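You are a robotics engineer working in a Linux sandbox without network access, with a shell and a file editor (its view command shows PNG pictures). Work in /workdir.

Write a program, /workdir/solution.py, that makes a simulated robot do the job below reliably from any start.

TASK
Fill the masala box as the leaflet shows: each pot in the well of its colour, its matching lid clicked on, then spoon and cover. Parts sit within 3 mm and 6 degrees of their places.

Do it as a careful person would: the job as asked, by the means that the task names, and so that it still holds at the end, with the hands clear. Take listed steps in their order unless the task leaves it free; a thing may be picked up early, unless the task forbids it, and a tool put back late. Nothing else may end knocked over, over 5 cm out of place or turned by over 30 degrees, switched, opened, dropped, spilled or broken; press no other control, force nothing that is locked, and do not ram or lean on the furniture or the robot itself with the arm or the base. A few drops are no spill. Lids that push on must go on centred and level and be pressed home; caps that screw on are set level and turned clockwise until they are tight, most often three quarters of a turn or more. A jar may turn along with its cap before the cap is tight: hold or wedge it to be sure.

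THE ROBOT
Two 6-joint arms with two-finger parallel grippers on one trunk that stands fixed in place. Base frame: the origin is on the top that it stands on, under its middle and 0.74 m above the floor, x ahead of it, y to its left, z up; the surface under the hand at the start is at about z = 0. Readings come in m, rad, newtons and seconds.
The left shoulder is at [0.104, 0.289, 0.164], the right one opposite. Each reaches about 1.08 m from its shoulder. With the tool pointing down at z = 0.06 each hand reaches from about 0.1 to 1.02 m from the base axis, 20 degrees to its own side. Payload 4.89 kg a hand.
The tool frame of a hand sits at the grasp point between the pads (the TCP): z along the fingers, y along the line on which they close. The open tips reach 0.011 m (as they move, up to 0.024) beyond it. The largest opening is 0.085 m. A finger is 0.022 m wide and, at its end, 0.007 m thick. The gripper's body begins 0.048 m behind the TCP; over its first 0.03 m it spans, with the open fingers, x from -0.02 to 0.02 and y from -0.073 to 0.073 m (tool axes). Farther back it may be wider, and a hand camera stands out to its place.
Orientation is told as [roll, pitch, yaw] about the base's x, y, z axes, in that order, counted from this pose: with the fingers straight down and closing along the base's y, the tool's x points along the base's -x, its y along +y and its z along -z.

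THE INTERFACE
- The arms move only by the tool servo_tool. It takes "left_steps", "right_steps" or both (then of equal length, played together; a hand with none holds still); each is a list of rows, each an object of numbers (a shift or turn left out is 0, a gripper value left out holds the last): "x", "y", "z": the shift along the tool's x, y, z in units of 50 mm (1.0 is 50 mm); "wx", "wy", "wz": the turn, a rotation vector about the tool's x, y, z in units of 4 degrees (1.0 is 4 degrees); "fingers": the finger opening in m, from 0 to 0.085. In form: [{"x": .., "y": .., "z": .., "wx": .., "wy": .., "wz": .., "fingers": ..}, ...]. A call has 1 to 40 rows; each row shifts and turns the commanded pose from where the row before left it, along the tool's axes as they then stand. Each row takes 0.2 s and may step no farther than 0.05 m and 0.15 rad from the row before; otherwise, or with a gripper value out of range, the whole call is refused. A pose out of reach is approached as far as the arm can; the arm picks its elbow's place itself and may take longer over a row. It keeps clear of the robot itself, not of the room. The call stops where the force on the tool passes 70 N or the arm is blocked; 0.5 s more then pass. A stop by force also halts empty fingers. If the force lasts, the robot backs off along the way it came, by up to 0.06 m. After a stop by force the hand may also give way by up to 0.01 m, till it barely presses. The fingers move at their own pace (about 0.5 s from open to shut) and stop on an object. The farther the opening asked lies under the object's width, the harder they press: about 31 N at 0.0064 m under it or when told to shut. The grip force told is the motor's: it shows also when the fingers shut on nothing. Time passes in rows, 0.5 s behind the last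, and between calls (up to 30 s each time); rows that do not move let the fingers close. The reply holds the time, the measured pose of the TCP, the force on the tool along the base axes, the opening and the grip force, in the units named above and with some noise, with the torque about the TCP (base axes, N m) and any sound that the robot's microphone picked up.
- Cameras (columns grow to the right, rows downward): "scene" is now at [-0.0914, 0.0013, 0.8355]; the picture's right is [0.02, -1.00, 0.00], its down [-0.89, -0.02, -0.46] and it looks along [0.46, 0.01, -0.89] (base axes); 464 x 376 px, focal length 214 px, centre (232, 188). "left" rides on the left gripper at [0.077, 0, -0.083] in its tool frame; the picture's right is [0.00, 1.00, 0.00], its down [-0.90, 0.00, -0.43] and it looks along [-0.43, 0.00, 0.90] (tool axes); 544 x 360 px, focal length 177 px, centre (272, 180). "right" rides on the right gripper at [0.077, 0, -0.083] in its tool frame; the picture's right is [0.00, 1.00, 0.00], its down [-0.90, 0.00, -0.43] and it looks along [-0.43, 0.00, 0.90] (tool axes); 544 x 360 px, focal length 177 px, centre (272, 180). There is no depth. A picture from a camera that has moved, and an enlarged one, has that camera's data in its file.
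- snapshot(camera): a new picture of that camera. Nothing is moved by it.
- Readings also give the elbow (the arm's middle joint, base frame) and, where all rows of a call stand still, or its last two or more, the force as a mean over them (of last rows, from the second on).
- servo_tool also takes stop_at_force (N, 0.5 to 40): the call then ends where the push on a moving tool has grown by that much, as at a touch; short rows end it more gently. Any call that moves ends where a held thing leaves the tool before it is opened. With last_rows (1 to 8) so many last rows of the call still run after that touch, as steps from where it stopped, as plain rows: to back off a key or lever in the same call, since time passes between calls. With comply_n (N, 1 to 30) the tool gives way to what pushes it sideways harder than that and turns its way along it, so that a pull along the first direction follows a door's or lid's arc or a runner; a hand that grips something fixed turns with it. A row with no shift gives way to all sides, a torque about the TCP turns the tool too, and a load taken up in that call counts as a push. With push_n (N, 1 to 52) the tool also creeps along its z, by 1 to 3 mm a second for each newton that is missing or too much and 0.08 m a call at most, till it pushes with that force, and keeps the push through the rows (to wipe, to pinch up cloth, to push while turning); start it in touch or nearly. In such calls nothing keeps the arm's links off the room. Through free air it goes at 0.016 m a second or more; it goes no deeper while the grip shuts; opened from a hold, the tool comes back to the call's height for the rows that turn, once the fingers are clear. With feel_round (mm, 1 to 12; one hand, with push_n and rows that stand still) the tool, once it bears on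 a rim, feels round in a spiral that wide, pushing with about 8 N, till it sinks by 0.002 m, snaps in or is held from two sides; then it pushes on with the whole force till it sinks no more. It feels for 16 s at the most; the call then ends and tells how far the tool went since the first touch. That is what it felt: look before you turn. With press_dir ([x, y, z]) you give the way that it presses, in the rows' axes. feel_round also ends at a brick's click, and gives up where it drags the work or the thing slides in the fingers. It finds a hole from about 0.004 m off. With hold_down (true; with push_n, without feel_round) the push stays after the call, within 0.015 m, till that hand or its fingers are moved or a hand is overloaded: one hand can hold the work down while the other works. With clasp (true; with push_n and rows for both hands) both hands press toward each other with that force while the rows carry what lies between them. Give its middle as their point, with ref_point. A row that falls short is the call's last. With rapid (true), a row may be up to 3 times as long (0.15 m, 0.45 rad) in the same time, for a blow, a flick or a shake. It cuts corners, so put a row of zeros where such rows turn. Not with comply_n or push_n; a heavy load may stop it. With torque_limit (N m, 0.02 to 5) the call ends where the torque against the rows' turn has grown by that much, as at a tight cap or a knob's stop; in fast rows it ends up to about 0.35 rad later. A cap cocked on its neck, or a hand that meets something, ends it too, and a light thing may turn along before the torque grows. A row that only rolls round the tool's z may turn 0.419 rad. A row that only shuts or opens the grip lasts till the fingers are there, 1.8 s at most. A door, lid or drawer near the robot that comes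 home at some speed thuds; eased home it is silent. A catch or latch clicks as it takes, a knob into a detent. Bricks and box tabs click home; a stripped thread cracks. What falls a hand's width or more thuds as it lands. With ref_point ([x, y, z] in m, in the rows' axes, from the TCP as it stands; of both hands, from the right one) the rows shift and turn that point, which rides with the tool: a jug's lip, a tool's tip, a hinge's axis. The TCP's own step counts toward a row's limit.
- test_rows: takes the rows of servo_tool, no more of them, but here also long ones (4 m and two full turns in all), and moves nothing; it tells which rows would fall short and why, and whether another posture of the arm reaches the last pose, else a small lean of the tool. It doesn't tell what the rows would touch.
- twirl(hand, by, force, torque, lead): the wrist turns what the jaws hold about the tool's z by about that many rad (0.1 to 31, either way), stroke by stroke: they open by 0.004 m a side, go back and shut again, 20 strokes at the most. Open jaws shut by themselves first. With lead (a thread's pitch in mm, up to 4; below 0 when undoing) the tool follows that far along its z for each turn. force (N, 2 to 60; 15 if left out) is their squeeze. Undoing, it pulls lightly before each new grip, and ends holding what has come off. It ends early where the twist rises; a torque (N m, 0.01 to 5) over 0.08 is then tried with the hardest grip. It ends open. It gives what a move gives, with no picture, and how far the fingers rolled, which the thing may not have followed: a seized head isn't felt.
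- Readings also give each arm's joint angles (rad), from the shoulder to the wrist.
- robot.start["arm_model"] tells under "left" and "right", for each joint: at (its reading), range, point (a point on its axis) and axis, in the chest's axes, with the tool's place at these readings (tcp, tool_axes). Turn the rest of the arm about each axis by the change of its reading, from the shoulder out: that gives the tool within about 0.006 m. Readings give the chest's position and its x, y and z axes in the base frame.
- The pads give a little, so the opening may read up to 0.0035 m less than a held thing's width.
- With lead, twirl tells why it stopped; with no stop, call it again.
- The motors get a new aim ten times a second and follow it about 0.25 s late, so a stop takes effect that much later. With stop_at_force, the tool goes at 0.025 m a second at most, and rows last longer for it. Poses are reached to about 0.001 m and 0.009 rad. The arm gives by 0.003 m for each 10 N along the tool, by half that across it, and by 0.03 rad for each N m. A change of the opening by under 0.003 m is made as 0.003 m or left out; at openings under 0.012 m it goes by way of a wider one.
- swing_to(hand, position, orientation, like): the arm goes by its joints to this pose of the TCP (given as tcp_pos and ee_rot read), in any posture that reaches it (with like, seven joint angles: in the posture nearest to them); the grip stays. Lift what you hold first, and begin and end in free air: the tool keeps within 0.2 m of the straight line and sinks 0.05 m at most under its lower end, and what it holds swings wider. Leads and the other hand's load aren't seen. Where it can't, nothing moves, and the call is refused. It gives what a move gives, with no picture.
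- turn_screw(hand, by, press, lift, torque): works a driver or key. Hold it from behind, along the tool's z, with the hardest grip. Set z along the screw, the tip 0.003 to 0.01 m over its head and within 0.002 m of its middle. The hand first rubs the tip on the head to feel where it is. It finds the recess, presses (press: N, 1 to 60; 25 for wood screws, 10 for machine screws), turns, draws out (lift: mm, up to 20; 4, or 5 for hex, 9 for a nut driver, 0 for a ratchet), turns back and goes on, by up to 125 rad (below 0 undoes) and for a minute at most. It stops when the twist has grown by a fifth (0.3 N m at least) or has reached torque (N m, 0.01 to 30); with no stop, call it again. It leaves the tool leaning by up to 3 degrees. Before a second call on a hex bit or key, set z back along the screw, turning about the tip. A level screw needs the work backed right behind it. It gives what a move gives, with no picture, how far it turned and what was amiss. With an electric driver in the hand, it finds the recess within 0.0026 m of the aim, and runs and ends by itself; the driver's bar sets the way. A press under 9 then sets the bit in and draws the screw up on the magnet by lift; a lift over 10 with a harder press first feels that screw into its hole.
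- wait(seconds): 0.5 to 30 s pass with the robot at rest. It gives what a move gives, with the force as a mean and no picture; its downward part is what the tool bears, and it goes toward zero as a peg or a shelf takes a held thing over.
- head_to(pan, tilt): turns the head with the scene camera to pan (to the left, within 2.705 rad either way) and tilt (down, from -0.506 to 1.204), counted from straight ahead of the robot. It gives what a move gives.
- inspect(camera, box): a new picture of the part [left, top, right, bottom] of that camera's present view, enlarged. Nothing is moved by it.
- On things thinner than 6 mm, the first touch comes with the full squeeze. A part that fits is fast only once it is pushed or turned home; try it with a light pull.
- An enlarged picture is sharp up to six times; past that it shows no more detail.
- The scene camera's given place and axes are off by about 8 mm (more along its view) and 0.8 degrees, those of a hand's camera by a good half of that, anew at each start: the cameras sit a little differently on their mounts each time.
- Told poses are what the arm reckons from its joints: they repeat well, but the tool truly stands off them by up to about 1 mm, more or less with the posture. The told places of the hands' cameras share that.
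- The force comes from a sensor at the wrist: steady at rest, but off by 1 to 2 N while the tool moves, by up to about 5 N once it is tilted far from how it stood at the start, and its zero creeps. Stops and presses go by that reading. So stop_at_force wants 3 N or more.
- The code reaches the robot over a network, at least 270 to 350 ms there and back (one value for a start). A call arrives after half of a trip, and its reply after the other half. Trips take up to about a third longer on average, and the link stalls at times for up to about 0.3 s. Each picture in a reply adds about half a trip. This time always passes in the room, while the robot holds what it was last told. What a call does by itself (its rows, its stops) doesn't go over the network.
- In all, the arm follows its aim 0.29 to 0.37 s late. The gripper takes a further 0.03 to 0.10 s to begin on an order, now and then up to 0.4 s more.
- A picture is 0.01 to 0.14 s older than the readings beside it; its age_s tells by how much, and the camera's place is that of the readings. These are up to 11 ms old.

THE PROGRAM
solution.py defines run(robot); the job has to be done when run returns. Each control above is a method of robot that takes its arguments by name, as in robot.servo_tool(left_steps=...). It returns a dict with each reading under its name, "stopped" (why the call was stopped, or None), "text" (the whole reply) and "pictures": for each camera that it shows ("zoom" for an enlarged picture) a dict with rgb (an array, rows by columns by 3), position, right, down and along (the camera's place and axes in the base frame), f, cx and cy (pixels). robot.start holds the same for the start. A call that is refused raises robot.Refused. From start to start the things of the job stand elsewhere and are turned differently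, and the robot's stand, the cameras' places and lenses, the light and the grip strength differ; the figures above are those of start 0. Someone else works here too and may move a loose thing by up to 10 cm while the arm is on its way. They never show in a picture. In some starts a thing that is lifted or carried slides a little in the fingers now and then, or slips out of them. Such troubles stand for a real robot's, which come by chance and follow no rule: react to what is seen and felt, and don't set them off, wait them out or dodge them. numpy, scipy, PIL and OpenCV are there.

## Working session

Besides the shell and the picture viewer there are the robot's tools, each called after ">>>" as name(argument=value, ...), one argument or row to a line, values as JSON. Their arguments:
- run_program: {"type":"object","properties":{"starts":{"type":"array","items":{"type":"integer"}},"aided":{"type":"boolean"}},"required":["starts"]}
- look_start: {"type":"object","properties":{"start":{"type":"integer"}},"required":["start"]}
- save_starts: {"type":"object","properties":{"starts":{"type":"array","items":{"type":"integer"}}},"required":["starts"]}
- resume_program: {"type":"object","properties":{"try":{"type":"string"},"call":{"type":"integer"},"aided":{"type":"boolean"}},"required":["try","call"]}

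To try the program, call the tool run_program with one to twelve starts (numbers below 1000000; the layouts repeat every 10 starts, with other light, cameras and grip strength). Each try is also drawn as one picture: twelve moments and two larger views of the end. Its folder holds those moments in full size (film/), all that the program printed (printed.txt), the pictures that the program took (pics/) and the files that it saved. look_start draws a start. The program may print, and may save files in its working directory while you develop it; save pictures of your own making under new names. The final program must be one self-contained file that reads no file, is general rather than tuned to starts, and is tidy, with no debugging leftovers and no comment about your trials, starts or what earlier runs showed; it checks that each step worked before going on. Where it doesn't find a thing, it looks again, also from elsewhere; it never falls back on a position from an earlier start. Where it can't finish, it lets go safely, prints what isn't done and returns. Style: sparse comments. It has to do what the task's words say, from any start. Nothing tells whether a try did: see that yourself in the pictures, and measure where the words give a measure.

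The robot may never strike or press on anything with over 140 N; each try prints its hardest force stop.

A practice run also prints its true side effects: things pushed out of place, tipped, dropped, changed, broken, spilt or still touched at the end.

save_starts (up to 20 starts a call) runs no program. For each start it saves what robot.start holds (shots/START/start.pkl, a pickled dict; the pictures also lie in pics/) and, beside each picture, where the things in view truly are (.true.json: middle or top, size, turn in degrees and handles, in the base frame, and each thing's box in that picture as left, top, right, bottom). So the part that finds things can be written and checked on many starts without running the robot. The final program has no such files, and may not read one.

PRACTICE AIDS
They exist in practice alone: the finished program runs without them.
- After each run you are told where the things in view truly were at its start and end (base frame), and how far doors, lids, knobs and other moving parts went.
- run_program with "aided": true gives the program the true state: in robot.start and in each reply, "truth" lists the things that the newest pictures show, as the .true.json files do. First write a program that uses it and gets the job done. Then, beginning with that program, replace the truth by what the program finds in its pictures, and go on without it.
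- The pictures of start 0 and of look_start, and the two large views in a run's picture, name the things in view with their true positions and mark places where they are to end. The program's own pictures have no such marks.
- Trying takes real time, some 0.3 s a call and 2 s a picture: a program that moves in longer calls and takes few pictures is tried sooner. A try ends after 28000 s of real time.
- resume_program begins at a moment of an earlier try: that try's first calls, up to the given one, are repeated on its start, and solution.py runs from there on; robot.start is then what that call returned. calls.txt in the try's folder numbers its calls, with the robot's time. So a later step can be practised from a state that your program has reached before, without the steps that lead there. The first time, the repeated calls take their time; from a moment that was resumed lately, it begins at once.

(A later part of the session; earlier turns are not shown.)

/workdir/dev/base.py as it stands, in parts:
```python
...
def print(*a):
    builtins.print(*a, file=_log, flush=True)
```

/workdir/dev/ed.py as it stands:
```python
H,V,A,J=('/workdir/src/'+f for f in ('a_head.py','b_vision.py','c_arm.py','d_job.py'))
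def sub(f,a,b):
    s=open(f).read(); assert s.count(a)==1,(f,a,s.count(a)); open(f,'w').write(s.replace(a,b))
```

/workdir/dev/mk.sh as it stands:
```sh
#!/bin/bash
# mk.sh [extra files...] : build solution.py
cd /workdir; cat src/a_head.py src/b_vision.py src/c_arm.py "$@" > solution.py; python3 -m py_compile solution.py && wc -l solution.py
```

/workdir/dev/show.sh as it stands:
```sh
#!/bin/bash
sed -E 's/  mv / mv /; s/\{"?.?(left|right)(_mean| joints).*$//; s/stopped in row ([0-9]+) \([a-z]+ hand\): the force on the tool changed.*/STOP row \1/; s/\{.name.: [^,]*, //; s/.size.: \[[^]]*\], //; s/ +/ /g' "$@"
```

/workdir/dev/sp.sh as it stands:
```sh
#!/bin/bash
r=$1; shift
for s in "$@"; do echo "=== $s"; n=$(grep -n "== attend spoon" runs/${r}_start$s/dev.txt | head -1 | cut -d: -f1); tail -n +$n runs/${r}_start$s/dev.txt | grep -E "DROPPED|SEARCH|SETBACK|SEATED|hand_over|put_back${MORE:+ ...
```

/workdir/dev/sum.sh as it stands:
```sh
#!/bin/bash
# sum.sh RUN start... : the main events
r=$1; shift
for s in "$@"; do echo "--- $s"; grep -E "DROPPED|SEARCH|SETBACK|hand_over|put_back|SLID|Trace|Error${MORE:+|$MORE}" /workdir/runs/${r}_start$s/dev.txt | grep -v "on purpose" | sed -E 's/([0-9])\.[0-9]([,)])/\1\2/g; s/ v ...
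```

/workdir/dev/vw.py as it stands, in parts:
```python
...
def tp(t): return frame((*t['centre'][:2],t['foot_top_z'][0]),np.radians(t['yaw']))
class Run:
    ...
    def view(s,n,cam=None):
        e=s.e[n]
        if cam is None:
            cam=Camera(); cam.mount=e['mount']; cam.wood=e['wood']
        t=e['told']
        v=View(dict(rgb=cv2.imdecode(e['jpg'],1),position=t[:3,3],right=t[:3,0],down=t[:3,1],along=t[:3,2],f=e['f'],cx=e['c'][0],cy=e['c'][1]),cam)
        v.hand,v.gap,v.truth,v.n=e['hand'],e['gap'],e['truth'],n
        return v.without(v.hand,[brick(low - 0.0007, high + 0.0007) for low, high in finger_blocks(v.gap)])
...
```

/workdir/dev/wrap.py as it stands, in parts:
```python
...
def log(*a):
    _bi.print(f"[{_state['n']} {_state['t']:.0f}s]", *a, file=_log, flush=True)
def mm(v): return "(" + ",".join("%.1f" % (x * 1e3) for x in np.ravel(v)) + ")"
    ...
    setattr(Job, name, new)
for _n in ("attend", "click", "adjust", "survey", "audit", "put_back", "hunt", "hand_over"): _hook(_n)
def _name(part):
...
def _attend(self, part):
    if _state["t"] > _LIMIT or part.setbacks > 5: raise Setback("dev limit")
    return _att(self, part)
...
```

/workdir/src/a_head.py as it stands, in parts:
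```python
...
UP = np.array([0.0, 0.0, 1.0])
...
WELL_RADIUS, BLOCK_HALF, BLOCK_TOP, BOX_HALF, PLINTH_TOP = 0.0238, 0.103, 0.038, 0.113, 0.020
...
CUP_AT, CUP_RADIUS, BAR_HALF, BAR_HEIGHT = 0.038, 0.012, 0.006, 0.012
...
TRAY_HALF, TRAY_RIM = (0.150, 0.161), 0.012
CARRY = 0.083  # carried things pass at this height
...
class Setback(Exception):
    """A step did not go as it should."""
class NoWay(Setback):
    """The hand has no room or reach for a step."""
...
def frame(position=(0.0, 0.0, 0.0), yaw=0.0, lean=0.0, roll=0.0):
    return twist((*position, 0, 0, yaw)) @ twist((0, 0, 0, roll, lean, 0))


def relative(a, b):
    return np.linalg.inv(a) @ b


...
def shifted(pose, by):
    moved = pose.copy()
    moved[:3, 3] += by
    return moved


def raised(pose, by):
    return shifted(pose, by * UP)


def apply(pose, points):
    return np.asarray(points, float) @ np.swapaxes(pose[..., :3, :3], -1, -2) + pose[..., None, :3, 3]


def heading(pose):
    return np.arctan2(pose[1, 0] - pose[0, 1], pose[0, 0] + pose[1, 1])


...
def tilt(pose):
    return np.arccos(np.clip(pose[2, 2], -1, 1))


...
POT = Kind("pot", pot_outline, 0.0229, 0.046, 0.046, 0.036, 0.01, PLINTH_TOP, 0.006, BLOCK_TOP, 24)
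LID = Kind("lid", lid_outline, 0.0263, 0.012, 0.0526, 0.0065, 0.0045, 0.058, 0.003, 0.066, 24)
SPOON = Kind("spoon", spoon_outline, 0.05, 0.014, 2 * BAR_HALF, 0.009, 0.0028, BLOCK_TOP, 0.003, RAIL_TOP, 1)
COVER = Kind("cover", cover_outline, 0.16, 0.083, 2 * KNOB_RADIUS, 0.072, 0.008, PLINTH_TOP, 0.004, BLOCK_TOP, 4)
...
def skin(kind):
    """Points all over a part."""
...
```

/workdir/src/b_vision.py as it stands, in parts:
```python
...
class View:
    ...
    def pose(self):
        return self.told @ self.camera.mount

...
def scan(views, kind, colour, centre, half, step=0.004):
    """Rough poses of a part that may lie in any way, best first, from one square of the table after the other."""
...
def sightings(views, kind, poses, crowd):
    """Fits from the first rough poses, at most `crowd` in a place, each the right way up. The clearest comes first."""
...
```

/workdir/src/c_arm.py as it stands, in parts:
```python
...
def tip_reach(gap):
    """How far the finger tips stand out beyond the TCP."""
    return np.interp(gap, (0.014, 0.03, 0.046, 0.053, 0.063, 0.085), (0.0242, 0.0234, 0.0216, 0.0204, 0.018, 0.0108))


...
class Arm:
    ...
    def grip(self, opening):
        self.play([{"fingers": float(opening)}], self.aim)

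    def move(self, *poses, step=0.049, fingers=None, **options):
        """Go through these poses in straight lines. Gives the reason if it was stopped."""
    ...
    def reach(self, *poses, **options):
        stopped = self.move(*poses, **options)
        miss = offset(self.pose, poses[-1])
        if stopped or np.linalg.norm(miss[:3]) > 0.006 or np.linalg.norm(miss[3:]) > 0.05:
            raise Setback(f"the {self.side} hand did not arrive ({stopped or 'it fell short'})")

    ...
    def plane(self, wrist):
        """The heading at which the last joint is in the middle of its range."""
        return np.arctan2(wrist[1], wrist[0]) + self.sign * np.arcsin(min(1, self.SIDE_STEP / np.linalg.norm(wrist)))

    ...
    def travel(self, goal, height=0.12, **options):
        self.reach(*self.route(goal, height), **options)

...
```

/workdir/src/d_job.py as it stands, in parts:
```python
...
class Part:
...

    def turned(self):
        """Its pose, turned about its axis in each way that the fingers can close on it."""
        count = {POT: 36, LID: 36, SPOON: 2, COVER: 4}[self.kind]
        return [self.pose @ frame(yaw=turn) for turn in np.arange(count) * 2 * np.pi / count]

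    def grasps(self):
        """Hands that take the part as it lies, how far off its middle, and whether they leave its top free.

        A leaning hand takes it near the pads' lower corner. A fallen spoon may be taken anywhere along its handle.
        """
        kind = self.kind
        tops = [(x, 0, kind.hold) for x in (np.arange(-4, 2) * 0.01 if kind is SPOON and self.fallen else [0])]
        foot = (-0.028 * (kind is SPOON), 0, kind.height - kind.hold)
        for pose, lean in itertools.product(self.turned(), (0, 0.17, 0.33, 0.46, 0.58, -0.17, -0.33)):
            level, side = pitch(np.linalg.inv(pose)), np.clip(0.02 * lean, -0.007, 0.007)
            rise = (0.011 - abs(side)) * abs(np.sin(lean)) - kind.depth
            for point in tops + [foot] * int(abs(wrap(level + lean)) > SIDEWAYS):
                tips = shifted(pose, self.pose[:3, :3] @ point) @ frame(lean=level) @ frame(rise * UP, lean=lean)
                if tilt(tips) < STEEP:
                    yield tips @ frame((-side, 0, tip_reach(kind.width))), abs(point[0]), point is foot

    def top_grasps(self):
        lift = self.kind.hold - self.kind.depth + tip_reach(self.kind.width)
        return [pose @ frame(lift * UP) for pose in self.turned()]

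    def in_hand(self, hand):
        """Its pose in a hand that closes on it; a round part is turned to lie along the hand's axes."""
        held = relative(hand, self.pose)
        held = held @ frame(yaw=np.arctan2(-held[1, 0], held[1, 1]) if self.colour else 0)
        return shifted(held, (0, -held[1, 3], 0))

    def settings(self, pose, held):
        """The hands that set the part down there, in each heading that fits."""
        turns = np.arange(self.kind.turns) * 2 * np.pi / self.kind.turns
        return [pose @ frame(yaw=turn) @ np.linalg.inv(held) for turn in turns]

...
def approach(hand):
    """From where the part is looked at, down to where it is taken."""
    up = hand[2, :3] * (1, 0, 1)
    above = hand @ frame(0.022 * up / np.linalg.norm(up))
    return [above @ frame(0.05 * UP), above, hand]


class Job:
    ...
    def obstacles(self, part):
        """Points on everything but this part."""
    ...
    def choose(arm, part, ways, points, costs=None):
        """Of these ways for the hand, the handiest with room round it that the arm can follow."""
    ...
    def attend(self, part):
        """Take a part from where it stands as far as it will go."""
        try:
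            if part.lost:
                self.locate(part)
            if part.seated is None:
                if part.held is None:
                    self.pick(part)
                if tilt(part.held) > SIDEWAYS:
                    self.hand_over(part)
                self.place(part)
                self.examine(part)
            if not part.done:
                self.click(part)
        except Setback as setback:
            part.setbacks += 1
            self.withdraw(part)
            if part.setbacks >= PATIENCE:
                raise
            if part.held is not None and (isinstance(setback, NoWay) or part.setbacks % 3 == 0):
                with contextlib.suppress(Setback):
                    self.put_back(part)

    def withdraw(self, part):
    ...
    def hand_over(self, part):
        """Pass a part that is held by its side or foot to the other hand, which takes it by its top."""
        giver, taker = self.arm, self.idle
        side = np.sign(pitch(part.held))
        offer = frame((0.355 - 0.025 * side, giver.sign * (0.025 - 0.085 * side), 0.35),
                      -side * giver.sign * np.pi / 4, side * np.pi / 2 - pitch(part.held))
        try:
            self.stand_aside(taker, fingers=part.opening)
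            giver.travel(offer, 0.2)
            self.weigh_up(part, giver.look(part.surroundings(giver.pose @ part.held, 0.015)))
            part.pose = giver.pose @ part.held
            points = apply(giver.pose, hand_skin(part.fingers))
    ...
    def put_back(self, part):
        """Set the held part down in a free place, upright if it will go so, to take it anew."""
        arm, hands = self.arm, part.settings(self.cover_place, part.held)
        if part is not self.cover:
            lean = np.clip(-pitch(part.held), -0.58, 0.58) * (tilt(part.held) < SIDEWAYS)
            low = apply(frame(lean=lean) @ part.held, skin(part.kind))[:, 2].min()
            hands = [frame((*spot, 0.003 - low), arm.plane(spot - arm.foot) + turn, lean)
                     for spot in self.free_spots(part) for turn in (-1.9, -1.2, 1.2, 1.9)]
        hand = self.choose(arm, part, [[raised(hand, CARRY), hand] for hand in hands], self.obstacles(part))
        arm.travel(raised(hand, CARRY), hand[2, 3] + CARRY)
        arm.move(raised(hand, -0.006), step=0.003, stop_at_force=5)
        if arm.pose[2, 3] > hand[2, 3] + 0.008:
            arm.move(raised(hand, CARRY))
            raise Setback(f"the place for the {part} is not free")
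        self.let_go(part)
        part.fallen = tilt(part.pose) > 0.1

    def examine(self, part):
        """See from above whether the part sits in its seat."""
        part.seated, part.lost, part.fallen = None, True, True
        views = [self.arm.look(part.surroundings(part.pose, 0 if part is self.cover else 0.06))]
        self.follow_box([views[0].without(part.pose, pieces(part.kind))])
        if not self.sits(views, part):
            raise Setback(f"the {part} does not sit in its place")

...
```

View /workdir/v/a.png

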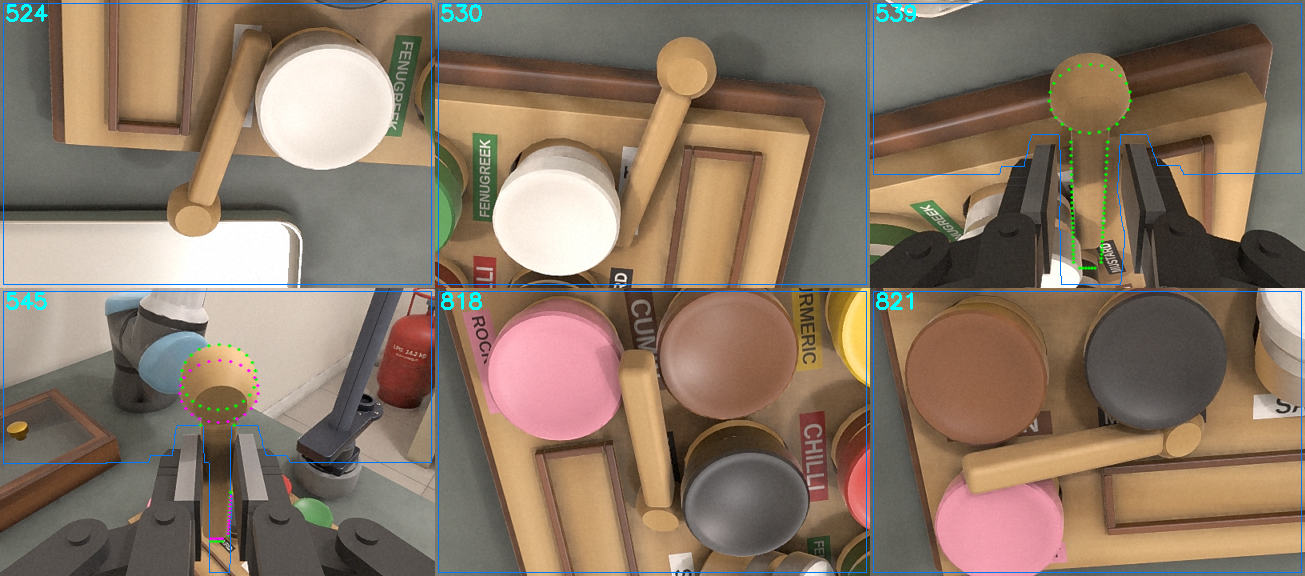

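```bash
cd /workdir/dev; python3 - <<'E'
from ed import *
sub(J,'''    def turned(self):
        """Its pose, turned about its axis in each way that the fingers can close on it."""
        count = {POT: 36, LID: 36, SPOON: 2, COVER: 4}[self.kind]
        return [self.pose @ frame(yaw=turn) for turn in np.arange(count) * 2 * np.pi / count]
''','''    def turned(self, pose):
        """The pose, turned about the part's axis in each way that the fingers can close on it."""
        count = {POT: 36, LID: 36, SPOON: 2, COVER: 4}[self.kind]
        return [pose @ frame(yaw=turn) for turn in np.arange(count) * 2 * np.pi / count]
''')
sub(J,'''        A leaning hand takes it near the pads' lower corner. A fallen spoon may be taken anywhere along its handle.
        """
        kind = self.kind
''','''        A leaning hand takes it near the pads' lower corner. A fallen spoon may be taken anywhere along its handle,
        which is square and so can be held on its side too.
        """
        kind, lying = self.kind, self.pose
        if kind is SPOON and (quarters := round(lying[2, 1])):
            lying = lying @ frame(BAR_HALF * UP, roll=-quarters * np.pi / 2) @ frame(-kind.hold * UP)
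''')
sub(J,'''itertools.product(self.turned(), (0''','''itertools.product(self.turned(lying), (0''')
sub(J,'''shifted(pose, self.pose[:3, :3] @ point)''','''shifted(pose, lying[:3, :3] @ point)''')
sub(J,'''for pose in self.turned()]''','''for pose in self.turned(self.pose)]''')
sub(J,'''        return shifted(held, (0, -held[1, 3], 0))
''','''        return shifted(held, (0, -held[1, 3] - held[1, 2] * self.kind.height / 2, 0))
''')
sub(J,'''        giver, taker = self.arm, self.idle
''','''        if round(part.held[1, 2]):
            raise NoWay(f"a finger covers the top of the {part}")
        giver, taker = self.arm, self.idle
''')
sub(J,'''        """Set the held part down in a free place, upright if it will go so, to take it anew."""
''','''        """Set the held part down in a free place, upright or tipping that way if it will go so, to take it anew."""
''')
sub(J,'''            low = apply(frame(lean=lean) @ part.held, skin(part.kind))[:, 2].min()
            hands = [frame((*spot, 0.003 - low), arm.plane(spot - arm.foot) + turn, lean)
''','''            roll = 0.65 * round(part.held[1, 2])
            low = apply(frame(lean=lean, roll=roll) @ part.held, skin(part.kind))[:, 2].min()
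            hands = [frame((*spot, 0.003 - low), arm.plane(spot - arm.foot) + turn, lean, roll)
''')
sub(J,'''        if arm.pose[2, 3] > hand[2, 3] + 0.008:
            arm.move(raised(hand, CARRY))
''','''        if arm.pose[2, 3] > hand[2, 3] + 0.008 and part is not self.spoon:
            arm.move(raised(hand, CARRY))
''')
sub(J,'''            if part.held is not None and (isinstance(setback, NoWay) or part.setbacks % 3 == 0):
                with contextlib.suppress(Setback):
                    self.put_back(part)
''','''            if isinstance(setback, NoWay) or part.setbacks % 3 == 0:
                with contextlib.suppress(Setback):
                    if part.held is not None:
                        self.put_back(part)
                    elif part is self.spoon and not part.lost and part.pose[2, 3] < PLINTH_TOP:
                        self.draw_out(part)
''')
sub(J,'''    def examine(self, part):
''','''    def draw_out(self, spoon):
        """Slide the spoon away from what hems it in, with the shut finger tips on its handle."""
        def crowding(shift):
            way = body + np.linspace(0, shift, 9)[:, None]
            return np.sum((KDTree(points[:, :2]).query(way[..., :2])[0] + 0.002) ** -2)

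        arm, points, body = self.arm, self.obstacles(spoon), apply(spoon.pose, skin(SPOON))
        yaws = np.arctan2(*spoon.pose[1::-1, 0]) + np.arange(4) * np.pi / 2
        top = apply(spoon.pose, [BAR_HALF * UP])[0] + (BAR_HALF + tip_reach(0)) * UP
        hand = self.choose(arm, spoon, [approach(frame(top, yaw)) for yaw in yaws[::2]], points)
        arm.travel(approach(hand)[0], fingers=0)
        arm.reach(raised(hand, 0.012), stop_at_force=4)
        arm.move(raised(hand, -0.006), step=0.002, stop_at_force=3)
        shift = min((0.04 * frame(yaw=yaw)[:3, 0] for yaw in yaws), key=crowding)
        arm.move(shifted(raised(arm.pose, -0.001), shift), step=0.005, stop_at_force=8)
        arm.move(raised(arm.pose, 0.07))
        spoon.lost = spoon.fallen = True

    def examine(self, part):
''')
E
sed -i 's/"put_back", "hunt", "hand_over"/"put_back", "hunt", "hand_over", "draw_out"/' wrap.py; sed -i 's/hand_over|put_back/hand_over|put_back|draw_out/' sp.sh sum.sh
sed -i 's/part.setbacks > 5/part.setbacks > 7/' wrap.py
cat > d_spoon.py <<'E'


# ---- dev only: lay the spoon by the tray's rim, or let it go over the box, on purpose ----
_LIMIT = 6000
_plan = ["rim"] + ["drop"] * 5
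_place2 = Job.place
_rng = []
def _bad_place(self, part):
    if part is not self.spoon or not _plan:
        return _place2(self, part)
    if not _rng: _rng.append(np.random.default_rng(int(abs(self.robot.start["left_tcp_pos"][0]) * 1e4)))
    todo, arm = _plan.pop(0), self.arm
    part.setbacks = 0
    if todo == "drop":
        hands = part.settings(self.box @ part.seat, part.held)
        hand = self.choose(arm, part, [[part.hover(hand), hand] for hand in hands], self.obstacles(part))
        hover = part.hover(hand); arm.travel(hover, hover[2, 3])
        arm.reach(shifted(hover, (*_rng[0].uniform(-0.05, 0.05, 2), 0)))
    else:
        tray = self.tray if abs(heading(self.tray)) < 1.5 else self.tray @ frame(yaw=np.pi)
        hand = tray @ frame((-TRAY_HALF[0] - 0.0135, -0.05, 0.008), -np.pi / 2) @ np.linalg.inv(part.held)
        arm.travel(raised(hand, 0.06)); arm.reach(hand, step=0.01)
    arm.grip(0.023)
    log("DROPPED", part, "at", mm(relative(self.box, arm.pose)[:3, 3]))
    raise Setback("dropped on purpose")
Job.place = _bad_place
E
cd ..; dev/mk.sh src/d_job.py dev/wrap.py dev/d_spoon.py; awk 'length>120' src/*.py; cd dev; python3 - <<'E'
from vw import *
for name,n,tr,c in (('030_start200',467,(.3528,.291),(254,118)),('030_start201',693,(.303,.2405),(264,68))):
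    r=Run(name); V=[r.view(n+3*k) for k in range(4)]; T=V[-1].truth
    j=Job.__new__(Job); j.parts=[]; j.box=tp(T['masala box base']); j.tray=frame((*tr,0)); sp=Part(SPOON)
    sp.pose=sightings(V,SPOON,scan(V,SPOON,'',np.array(c)/1e3,0),20)[0].pose
    points,body=j.obstacles(sp),apply(sp.pose,skin(SPOON))
    for yaw in np.arctan2(*sp.pose[1::-1, 0]) + np.arange(4) * np.pi / 2:
        shift=0.04*frame(yaw=yaw)[:3,0]; way = body + np.linspace(0, shift, 9)[:, None]
        print(mm(shift),'%.0f'%(np.sum((KDTree(points[:, :2]).query(way[..., :2])[0] + 0.002) ** -2)/1e6),end='; ')
    print([ (mm(h[:3,3]),round(tilt(h),2)) for h,_,_ in sp.grasps()][:3])
E
```

```text
1691 solution.py
(-40.0,-0.0,0.0) 19; (0.0,-40.0,0.0) 97; (40.0,0.0,0.0) 27; (-0.0,40.0,0.0) 73; [('(254.4,115.7,31.6)', np.float64(0.01)), ('(253.7,115.7,33.1)', np.float64(0.17)), ('(252.8,115.7,33.8)', np.float64(0.33))]
(-40.0,-1.6,0.0) 22; (1.6,-40.0,0.0) 7; (40.0,1.6,0.0) 34; (-1.6,40.0,0.0) 58; [('(264.1,68.8,31.5)', np.float64(0.0)), ('(263.4,68.8,33.0)', np.float64(0.17)), ('(262.5,68.8,33.8)', np.float64(0.33))]
```

```bash
cd /workdir/dev; python3 - <<'E'
from ed import *
sub(J,'''        if kind is SPOON and (quarters := round(lying[2, 1])):
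            lying = lying @ frame(BAR_HALF * UP, roll=-quarters * np.pi / 2) @ frame(-kind.hold * UP)
''','''        if kind is SPOON and abs(lying[2, 1]) > 0.7:
            lying = lying @ frame(BAR_HALF * UP, roll=-np.copysign(np.pi / 2, lying[2, 1])) @ frame(-kind.hold * UP)
''')
E
cd ..; dev/mk.sh src/d_job.py dev/wrap.py dev/d_spoon.py
```

```text
1691 solution.py
```

>>> run_program(
  starts=[206,201,204,200],
  aided=true,
)

```text
start 206: the program ran to its end; ended at 1861 s after 927 calls; force stops 0; side effects: none; picture: runs/031_start206/film.png
truly, at the start (base frame, m): masala box base middle [0.204, -0.022, 0.022], turned 86.0 degrees; turmeric pot middle [0.459, 0.329, 0.027], turned -90.0 degrees; chilli pot middle [0.388, 0.407, 0.027], turned -90.0 degrees; fenugreek pot middle [0.459, 0.173, 0.027], turned -90.0 degrees; cumin pot middle [0.388, 0.251, 0.027], turned -90.0 degrees; mustard pot middle [0.477, 0.4, 0.027], turned -123.0 degrees; salt pot middle [0.388, 0.329, 0.027], turned -90.0 degrees; rock salt pot middle [0.459, 0.251, 0.027], turned -90.0 degrees; masala box cover middle [0.338, -0.384, 0.042], turned 0.0 degrees; yellow spice lid middle [0.247, 0.251, 0.01], turned 90.0 degrees; red spice lid middle [0.318, 0.173, 0.01], turned 90.0 degrees; green spice lid middle [0.388, 0.173, 0.01], turned 90.0 degrees; black spice lid middle [0.318, 0.251, 0.01], turned 90.0 degrees; white spice lid middle [0.247, 0.173, 0.01], turned 90.0 degrees; pink spice lid middle [0.318, 0.329, 0.01], turned 90.0 degrees; leaflet middle [0.626, 0.035, 0.133], turned -89.0 degrees
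truly, at the end (base frame, m): masala box base middle [0.204, -0.022, 0.022], turned 86.0 degrees; turmeric pot middle [0.13, -0.084, 0.043], turned -94.0 degrees; chilli pot middle [0.134, -0.017, 0.043], turned -139.0 degrees; fenugreek pot middle [0.139, 0.048, 0.043], turned -139.0 degrees; cumin pot middle [0.196, -0.088, 0.043], turned -94.0 degrees; mustard pot middle [0.2, -0.023, 0.043], turned -172.0 degrees; salt pot middle [0.206, 0.043, 0.043], turned -139.0 degrees; rock salt pot middle [0.261, -0.092, 0.043], turned -93.0 degrees; wooden spice spoon middle [0.272, 0.008, 0.045], turned 86.0 degrees; masala box cover middle [0.338, -0.384, 0.042], turned 0.0 degrees; yellow spice lid middle [0.13, -0.084, 0.063], turned 57.0 degrees; red spice lid middle [0.134, -0.017, 0.063], turned 6.0 degrees; green spice lid middle [0.139, 0.048, 0.063], turned -24.0 degrees; brown spice lid middle [0.196, -0.088, 0.063], turned 54.0 degrees; black spice lid middle [0.2, -0.023, 0.063], turned 131.0 degrees; white spice lid middle [0.206, 0.043, 0.063], turned -13.0 degrees
Stopped: dev limit. Not done: spoon, cover.

start 201: the program ran to its end; ended at 881 s after 449 calls; force stops 0; side effects: none; picture: runs/031_start201/film.png
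truly, at the start (base frame, m): masala box base middle [0.208, -0.109, 0.022], turned 96.0 degrees; turmeric pot middle [0.409, 0.279, 0.027], turned -90.0 degrees; chilli pot middle [0.338, 0.357, 0.027], turned -90.0 degrees; fenugreek pot middle [0.409, 0.123, 0.027], turned -90.0 degrees; cumin pot middle [0.338, 0.201, 0.027], turned -90.0 degrees; mustard pot middle [0.425, 0.366, 0.027], turned -42.0 degrees; salt pot middle [0.338, 0.279, 0.027], turned -90.0 degrees; rock salt pot middle [0.409, 0.201, 0.027], turned -90.0 degrees; wooden spice spoon middle [0.251, 0.352, 0.011], turned -1.0 degrees; masala box cover middle [0.34, -0.457, 0.042], turned 96.0 degrees; yellow spice lid middle [0.197, 0.201, 0.01], turned 90.0 degrees; red spice lid middle [0.268, 0.123, 0.01], turned 90.0 degrees; green spice lid middle [0.338, 0.123, 0.01], turned 90.0 degrees; brown spice lid middle [0.074, 0.272, 0.006], turned -175.0 degrees; black spice lid middle [0.268, 0.201, 0.01], turned 90.0 degrees; white spice lid middle [0.197, 0.123, 0.01], turned 90.0 degrees
truly, at the end (base frame, m): masala box base middle [0.208, -0.109, 0.022], turned 96.0 degrees; turmeric pot middle [0.146, -0.182, 0.043], turned -99.0 degrees; chilli pot middle [0.139, -0.117, 0.043], turned -130.0 degrees; fenugreek pot middle [0.132, -0.051, 0.043], turned -122.0 degrees; cumin pot middle [0.212, -0.176, 0.043], turned -95.0 degrees; mustard pot middle [0.204, -0.109, 0.043], turned -81.0 degrees; salt pot middle [0.198, -0.045, 0.043], turned -125.0 degrees; rock salt pot middle [0.277, -0.168, 0.043], turned -110.0 degrees; wooden spice spoon middle [0.138, 0.191, 0.007], turned -92.0 degrees; masala box cover middle [0.34, -0.457, 0.042], turned 96.0 degrees; yellow spice lid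 middle [0.146, -0.182, 0.063], turned 137.0 degrees; red spice lid middle [0.139, -0.117, 0.063], turned 0.0 degrees; green spice lid middle [0.133, -0.051, 0.064], turned -174.0 degrees; brown spice lid middle [0.212, -0.176, 0.063], turned -97.0 degrees; black spice lid middle [0.204, -0.109, 0.063], turned 51.0 degrees; white spice lid middle [0.198, -0.045, 0.063], turned 13.0 degrees
Stopped: dev limit. Not done: spoon, cover.

start 204: the program ran to its end; ended at 933 s after 423 calls; force stops 0; side effects: none; picture: runs/031_start204/film.png
truly, at the start (base frame, m): masala box base middle [0.329, 0.083, 0.022], turned -85.0 degrees; turmeric pot middle [0.462, 0.448, 0.027], turned -118.0 degrees; chilli pot middle [0.37, 0.511, 0.027], turned -87.0 degrees; fenugreek pot middle [0.455, 0.282, 0.027], turned -87.0 degrees; cumin pot middle [0.38, 0.356, 0.027], turned -87.0 degrees; mustard pot middle [0.441, 0.516, 0.027], turned -87.0 degrees; salt pot middle [0.375, 0.433, 0.027], turned -87.0 degrees; rock salt pot middle [0.45, 0.36, 0.027], turned -87.0 degrees; wooden spice spoon middle [0.264, 0.505, 0.011], turned 3.0 degrees; masala box cover middle [0.233, -0.219, 0.042], turned 95.0 degrees; yellow spice lid middle [0.239, 0.347, 0.01], turned 93.0 degrees; red spice lid middle [0.314, 0.273, 0.01], turned 93.0 degrees; green spice lid middle [0.385, 0.278, 0.01], turned 93.0 degrees; brown spice lid middle [0.234, 0.425, 0.01], turned 93.0 degrees; black spice lid middle [0.309, 0.351, 0.01], turned 93.0 degrees; white spice lid middle [0.243, 0.269, 0.01], turned 93.0 degrees
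truly, at the end (base frame, m): masala box base middle [0.327, 0.083, 0.022], turned -86.0 degrees; turmeric pot middle [0.393, 0.154, 0.043], turned -115.0 degrees; chilli pot middle [0.398, 0.088, 0.043], turned -127.0 degrees; fenugreek pot middle [0.402, 0.023, 0.043], turned -127.0 degrees; cumin pot middle [0.326, 0.15, 0.043], turned -76.0 degrees; mustard pot middle [0.331, 0.083, 0.043], turned -126.0 degrees; salt pot middle [0.337, 0.018, 0.043], turned -127.0 degrees; rock salt pot middle [0.261, 0.145, 0.043], turned -82.0 degrees; wooden spice spoon middle [0.262, -0.055, 0.03], turned -86.0 degrees; masala box cover middle [0.233, -0.219, 0.042], turned 95.0 degrees; yellow spice lid middle [0.393, 0.154, 0.063], turned 37.0 degrees; red spice lid middle [0.398, 0.088, 0.063], turned 137.0 degrees; green spice lid middle [0.402, 0.023, 0.063], turned -7.0 degrees; brown spice lid middle [0.326, 0.15, 0.063], turned 158.0 degrees; black spice lid middle [0.331, 0.083, 0.064], turned 53.0 degrees; white spice lid middle [0.337, 0.018, 0.063], turned -162.0 degrees
Stopped: dev limit. Not done: spoon, cover.

start 200: the program ran to its end; ended at 827 s after 403 calls; force stops 0; side effects: none; picture: runs/031_start200/film.png
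truly, at the start (base frame, m): masala box base middle [0.331, -0.008, 0.022], turned -178.0 degrees; turmeric pot middle [0.459, 0.329, 0.027], turned -90.0 degrees; chilli pot middle [0.388, 0.407, 0.027], turned -90.0 degrees; fenugreek pot middle [0.459, 0.173, 0.027], turned -90.0 degrees; cumin pot middle [0.388, 0.251, 0.027], turned -90.0 degrees; mustard pot middle [0.459, 0.407, 0.027], turned -90.0 degrees; salt pot middle [0.388, 0.329, 0.027], turned -90.0 degrees; rock salt pot middle [0.459, 0.251, 0.027], turned -90.0 degrees; wooden spice spoon middle [0.282, 0.407, 0.011], turned 0.0 degrees; masala box cover middle [0.354, -0.297, 0.042], turned -90.0 degrees; yellow spice lid middle [0.247, 0.251, 0.01], turned 90.0 degrees; red spice lid middle [0.318, 0.173, 0.01], turned 90.0 degrees; green spice lid middle [0.388, 0.173, 0.01], turned 90.0 degrees; black spice lid middle [0.318, 0.251, 0.01], turned 90.0 degrees; white spice lid middle [0.249, 0.163, 0.01], turned -84.0 degrees; pink spice lid middle [0.284, 0.337, 0.01], turned -117.0 degrees
truly, at the end (base frame, m): masala box base middle [0.331, -0.008, 0.022], turned -178.0 degrees; turmeric pot middle [0.399, -0.076, 0.043], turned -89.0 degrees; chilli pot middle [0.333, -0.078, 0.043], turned -89.0 degrees; fenugreek pot middle [0.266, -0.079, 0.043], turned -81.0 degrees; cumin pot middle [0.397, -0.011, 0.043], turned -134.0 degrees; mustard pot middle [0.331, -0.011, 0.043], turned -134.0 degrees; salt pot middle [0.266, -0.014, 0.043], turned -125.0 degrees; rock salt pot middle [0.396, 0.056, 0.043], turned -133.0 degrees; wooden spice spoon middle [0.189, 0.241, 0.007], turned -88.0 degrees; masala box cover middle [0.354, -0.297, 0.042], turned -90.0 degrees; yellow spice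 lid middle [0.399, -0.076, 0.063], turned 61.0 degrees; red spice lid middle [0.333, -0.078, 0.063], turned 11.0 degrees; green spice lid middle [0.266, -0.079, 0.063], turned -5.0 degrees; brown spice lid middle [0.397, -0.011, 0.063], turned 78.0 degrees; black spice lid middle [0.331, -0.011, 0.063], turned 46.0 degrees; white spice lid middle [0.266, -0.014, 0.063], turned -114.0 degrees
Stopped: dev limit. Not done: spoon, cover.
```

```bash
cd /workdir; dev/sp.sh 031 206 201 204 200
```

```text
=== 206
[364] ! the left hand did not arrive (it fell short)
[369] DROPPED spoon at (-30,-92,114)
[401] S (385,-47) 0 v392 3 (385,-51,6)t179 true (386,-52,7) f0 y138 t180
[409] == hand_over spoon
[426] DROPPED spoon at (72,-42,113)
[459] S (300,97) 0.144 v450 15 (250,48,45)t3 true (251,47,45) f38 y86 t0
[471] S (250,48) 0 v462 6 (250,48,45)t1 true (251,47,45) f38 y86 t0
[483] DROPPED spoon at (-93,-85,112)
[515] S (352,-130) 0 v506 9 (352,-131,7)t1 true (352,-132,7) f0 y53 t0
[527] DROPPED spoon at (103,-103,113)
[559] S (390,64) 0 v550 10 (389,64,7)t1 true (390,63,7) f0 y70 t0
[571] DROPPED spoon at (89,-65,112)
[603] S (325,63) 0.144 v594 6 (277,89,38)t40 true (278,87,38) f0 y86 t41
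[615] S (276,85) 0 v606 4 (277,88,38)t42 true (278,87,38) f0 y86 t41
[631] SEATED spoon (-0,-0,0) y1.2 true (273,8,45) f38 y87 t0
[680] SEATED spoon (-1,-0,0) y-0.2 true (272,7,45) f38 y86 t0
[728] SEATED spoon (-0,-0,0) y0.0 true (272,8,45) f38 y86 t0
[776] SEATED spoon (-1,-0,0) y0.2 true (273,8,45) f38 y86 t0
[825] SEATED spoon (0,-0,0) y0.4 true (272,9,45) f38 y86 t0
[874] SEATED spoon (-0,0,0) y0.2 true (272,8,45) f38 y86 t0
[922] SEATED spoon (-0,-0,-0) y0.3 true (272,8,45) f38 y86 t0
[926] ! dev limit
=== 201
[374] DROPPED spoon at (302,39,40)
[406] S (138,190) 0 v397 17 (138,191,7)t1 true (138,191,7) f0 y-92 t0
[411] ! MET
[417] ! MET
[418] == draw_out spoon
[418] ! the hand cannot get there with the spoon
[423] ! MET
[429] ! MET
[435] ! MET
[436] == draw_out spoon
[436] ! the hand cannot get there with the spoon
[441] ! MET
[447] ! MET
[448] ! dev limit
=== 204
[336] ! the left hand did not arrive (it fell short)
[341] DROPPED spoon at (102,-75,116)
[374] S (263,27) 0.144 v365 7 (285,58,39)t94 true (262,-55,30) f0 y-86 t28
[386] S (292,58) 0 v377 0 true (262,-55,30) f0 y-86 t28
[398] S (256,37) 0 v389 0 true (262,-55,30) f0 y-86 t28
[410] S (483,27) 0.144 v401 21 (528,47,10)t95 true (262,-55,30) f0 y-86 t28
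[422] S (535,47) 0 v413 4 (529,50,8)t97 true (262,-55,30) f0 y-86 t28
[422] ! the hand cannot get there with the spoon
[422] == draw_out spoon
[422] ! the hand cannot get there with the spoon
[422] ! the hand cannot get there with the spoon
[422] == draw_out spoon
[422] ! the hand cannot get there with the spoon
[422] ! the hand cannot get there with the spoon
[422] == draw_out spoon
[422] ! the hand cannot get there with the spoon
[422] ! the hand cannot get there with the spoon
[422] == draw_out spoon
[422] ! the hand cannot get there with the spoon
[422] ! the hand cannot get there with the spoon
[422] == draw_out spoon
[422] ! the hand cannot get there with the spoon
[422] ! the hand cannot get there with the spoon
[422] == draw_out spoon
[422] ! the hand cannot get there with the spoon
[422] ! the hand cannot get there with the spoon
[422] == draw_out spoon
[422] ! the hand cannot get there with the spoon
[422] ! dev limit
=== 200
[328] DROPPED spoon at (135,-249,41)
[360] S (189,239) 0 v351 10 (189,240,8)t1 true (189,241,7) f0 y-88 t0
[365] ! MET
[371] ! MET
[372] == draw_out spoon
[372] ! the hand cannot get there with the spoon
[377] ! MET
[383] ! MET
[389] ! MET
[390] == draw_out spoon
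[390] ! the hand cannot get there with the spoon
[395] ! MET
[401] ! MET
[402] ! dev limit
```

```bash
cd /workdir; awk -F'[][ ]' '$2>=631 && $2<=668' runs/031_start206/dev.txt | grep -E "spoon|==" | dev/show.sh | cut -c1-130 | head -30; cd dev; python3 vw.py 3 0.9 031_start206 631 633 635
```

```text
[631 1294s] SEATED spoon (-0.1,-0.4,0.0) y1.2 true (273.0,8.0,45.0) f38 y87 t0
[631 1294s] == audit
[635 1304s] == attend spoon
[635 1304s] == survey 2
[635 1304s] == audit
[654 1332s] fit 7 spoon (315.2,-23.9,1.7)y-96.8 t0.0 q0.40 n294 moved (3.2,0.1,-0.3)
[654 1332s] fit 7 spoon (315.3,-24.4,0.9)y90.9 t0.0 q0.38 n301 moved (3.3,-0.4,-1.1)
[654 1332s] fit 7 spoon (315.8,-46.8,-2.0)y-96.9 t0.0 q0.42 n264 moved (5.8,3.2,-4.0)
[654 1332s] fit 7 spoon (310.5,-43.4,6.5)y90.4 t0.0 q0.34 n281 moved (0.5,6.6,4.5)
[654 1332s] fit 7 spoon (259.1,35.7,1.3)y89.2 t0.0 q0.34 n332 moved (3.1,-6.3,-0.7)
[654 1332s] fit 7 spoon (259.6,36.4,0.9)y-96.7 t0.0 q0.30 n327 moved (3.6,-5.6,-1.1)
[654 1332s] fit 7 spoon (318.3,4.2,0.3)y89.0 t0.0 q0.38 n363 moved (4.3,2.2,-1.7)
[654 1332s] fit 7 spoon (317.7,8.3,1.3)y-96.6 t0.0 q0.40 n340 moved (3.7,6.3,-0.7)
[654 1332s] stock 4s tray (352.8,291.4,0.0)y0.0 t0.0 lost: spoon
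[663 1352s] fit 10 spoon (315.2,-23.9,1.7)y-96.8 t0.0 q0.40 n294 moved (3.2,0.1,-0.3)
[663 1352s] fit 10 spoon (315.3,-24.4,0.9)y90.9 t0.0 q0.38 n301 moved (3.3,-0.4,-1.1)
[663 1352s] fit 10 spoon (315.8,-46.8,-2.0)y-96.9 t0.0 q0.42 n264 moved (5.8,3.2,-4.0)
[663 1352s] fit 10 spoon (310.5,-43.4,6.5)y90.4 t0.0 q0.34 n281 moved (0.5,6.6,4.5)
[663 1352s] fit 10 spoon (318.3,4.2,0.3)y89.0 t0.0 q0.38 n363 moved (4.3,2.2,-1.7)
[663 1352s] fit 10 spoon (317.7,8.3,1.3)y-96.6 t0.0 q0.40 n340 moved (3.7,6.3,-0.7)
[663 1352s] fit 10 spoon (319.8,36.8,1.0)y89.4 t0.0 q0.39 n385 moved (3.8,4.8,-1.0)
[663 1352s] fit 10 spoon (319.5,32.1,1.2)y-97.0 t0.0 q0.40 n355 moved (3.5,0.1,-0.8)
[663 1352s] stock 4s tray (352.9,291.2,0.0)y-0.0 t0.0 lost: spoon
```

View /workdir/v/a.png

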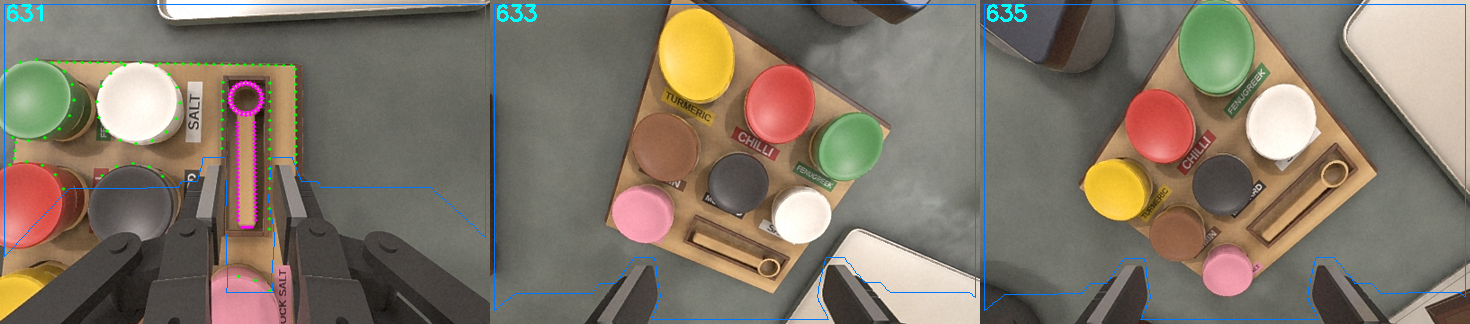

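```bash
cd /workdir; ls; ls old dev runs | head -150; wc -l src/*.py
```

```text
__pycache__
dev
mont.py
old
pics
runs
shots
solution.py
src
start0
v
dev:
base.py
bias.py
bias2.py
c1.py
chk.py
d_all.py
d_lids.py
d_pots.py
d_spoon.py
d_spots.py
dd.py
drop.py
e1.py
e2.py
e3.py
e4.py
e5.py
e6.py
e7.py
e8.py
ed.py
ends.py
geo.py
geo2.py
lg.py
m1.py
m2.py
m3.py
m4.py
m5.py
m6.py
m7.py
m8.py
met.py
mk.sh
scan.pkl
show.sh
sp.sh
sum.sh
t1.py
t10.py
t11.py
t12.py
t13.py
t14.py
t15.py
t16.py
t2.log
t2.py
t3.py
t4.py
t5.py
t6.py
t7.py
t8.py
t9.py
true.pkl
vw.py
wrap.py
x1.py
x2.py
x3.py

old:
solution_023.py
src1
src2
src3
src4
src5
src6

runs:
002_start1
003_start0
004_start0
005_start0
006_start0
006_start1
006_start2
006_start3
006_start4
006_start5
006_start6
006_start7
006_start8
006_start9
007_start0
008_start0
009_start0
010_start0
011_start0
012_start0
013_start0
014_start0
014_start1
014_start3
015_start0
016_start0
016_start1
016_start2
016_start3
016_start4
016_start6
017_start1
017_start22
017_start26
017_start33
017_start5
017_start7
017_start8
017_start9
018_start0
018_start11
018_start2
018_start3
018_start5
018_start7
018_start8
018_start9
019_start0
019_start3
019_start8
019_start9
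020_start11
020_start14
020_start16
020_start2
020_start5
020_start7
021_start2
022_start11
022_start14
022_start16
022_start18
022_start5
022_start7
023_start100
023_start101
023_start102
023_start103
023_start104
023_start105
023_start106
023_start107
023_start108
023_start109
024_start0
024_start2
  296 src/a_head.py
  393 src/b_vision.py
  166 src/c_arm.py
  704 src/d_job.py
 1559 total
```

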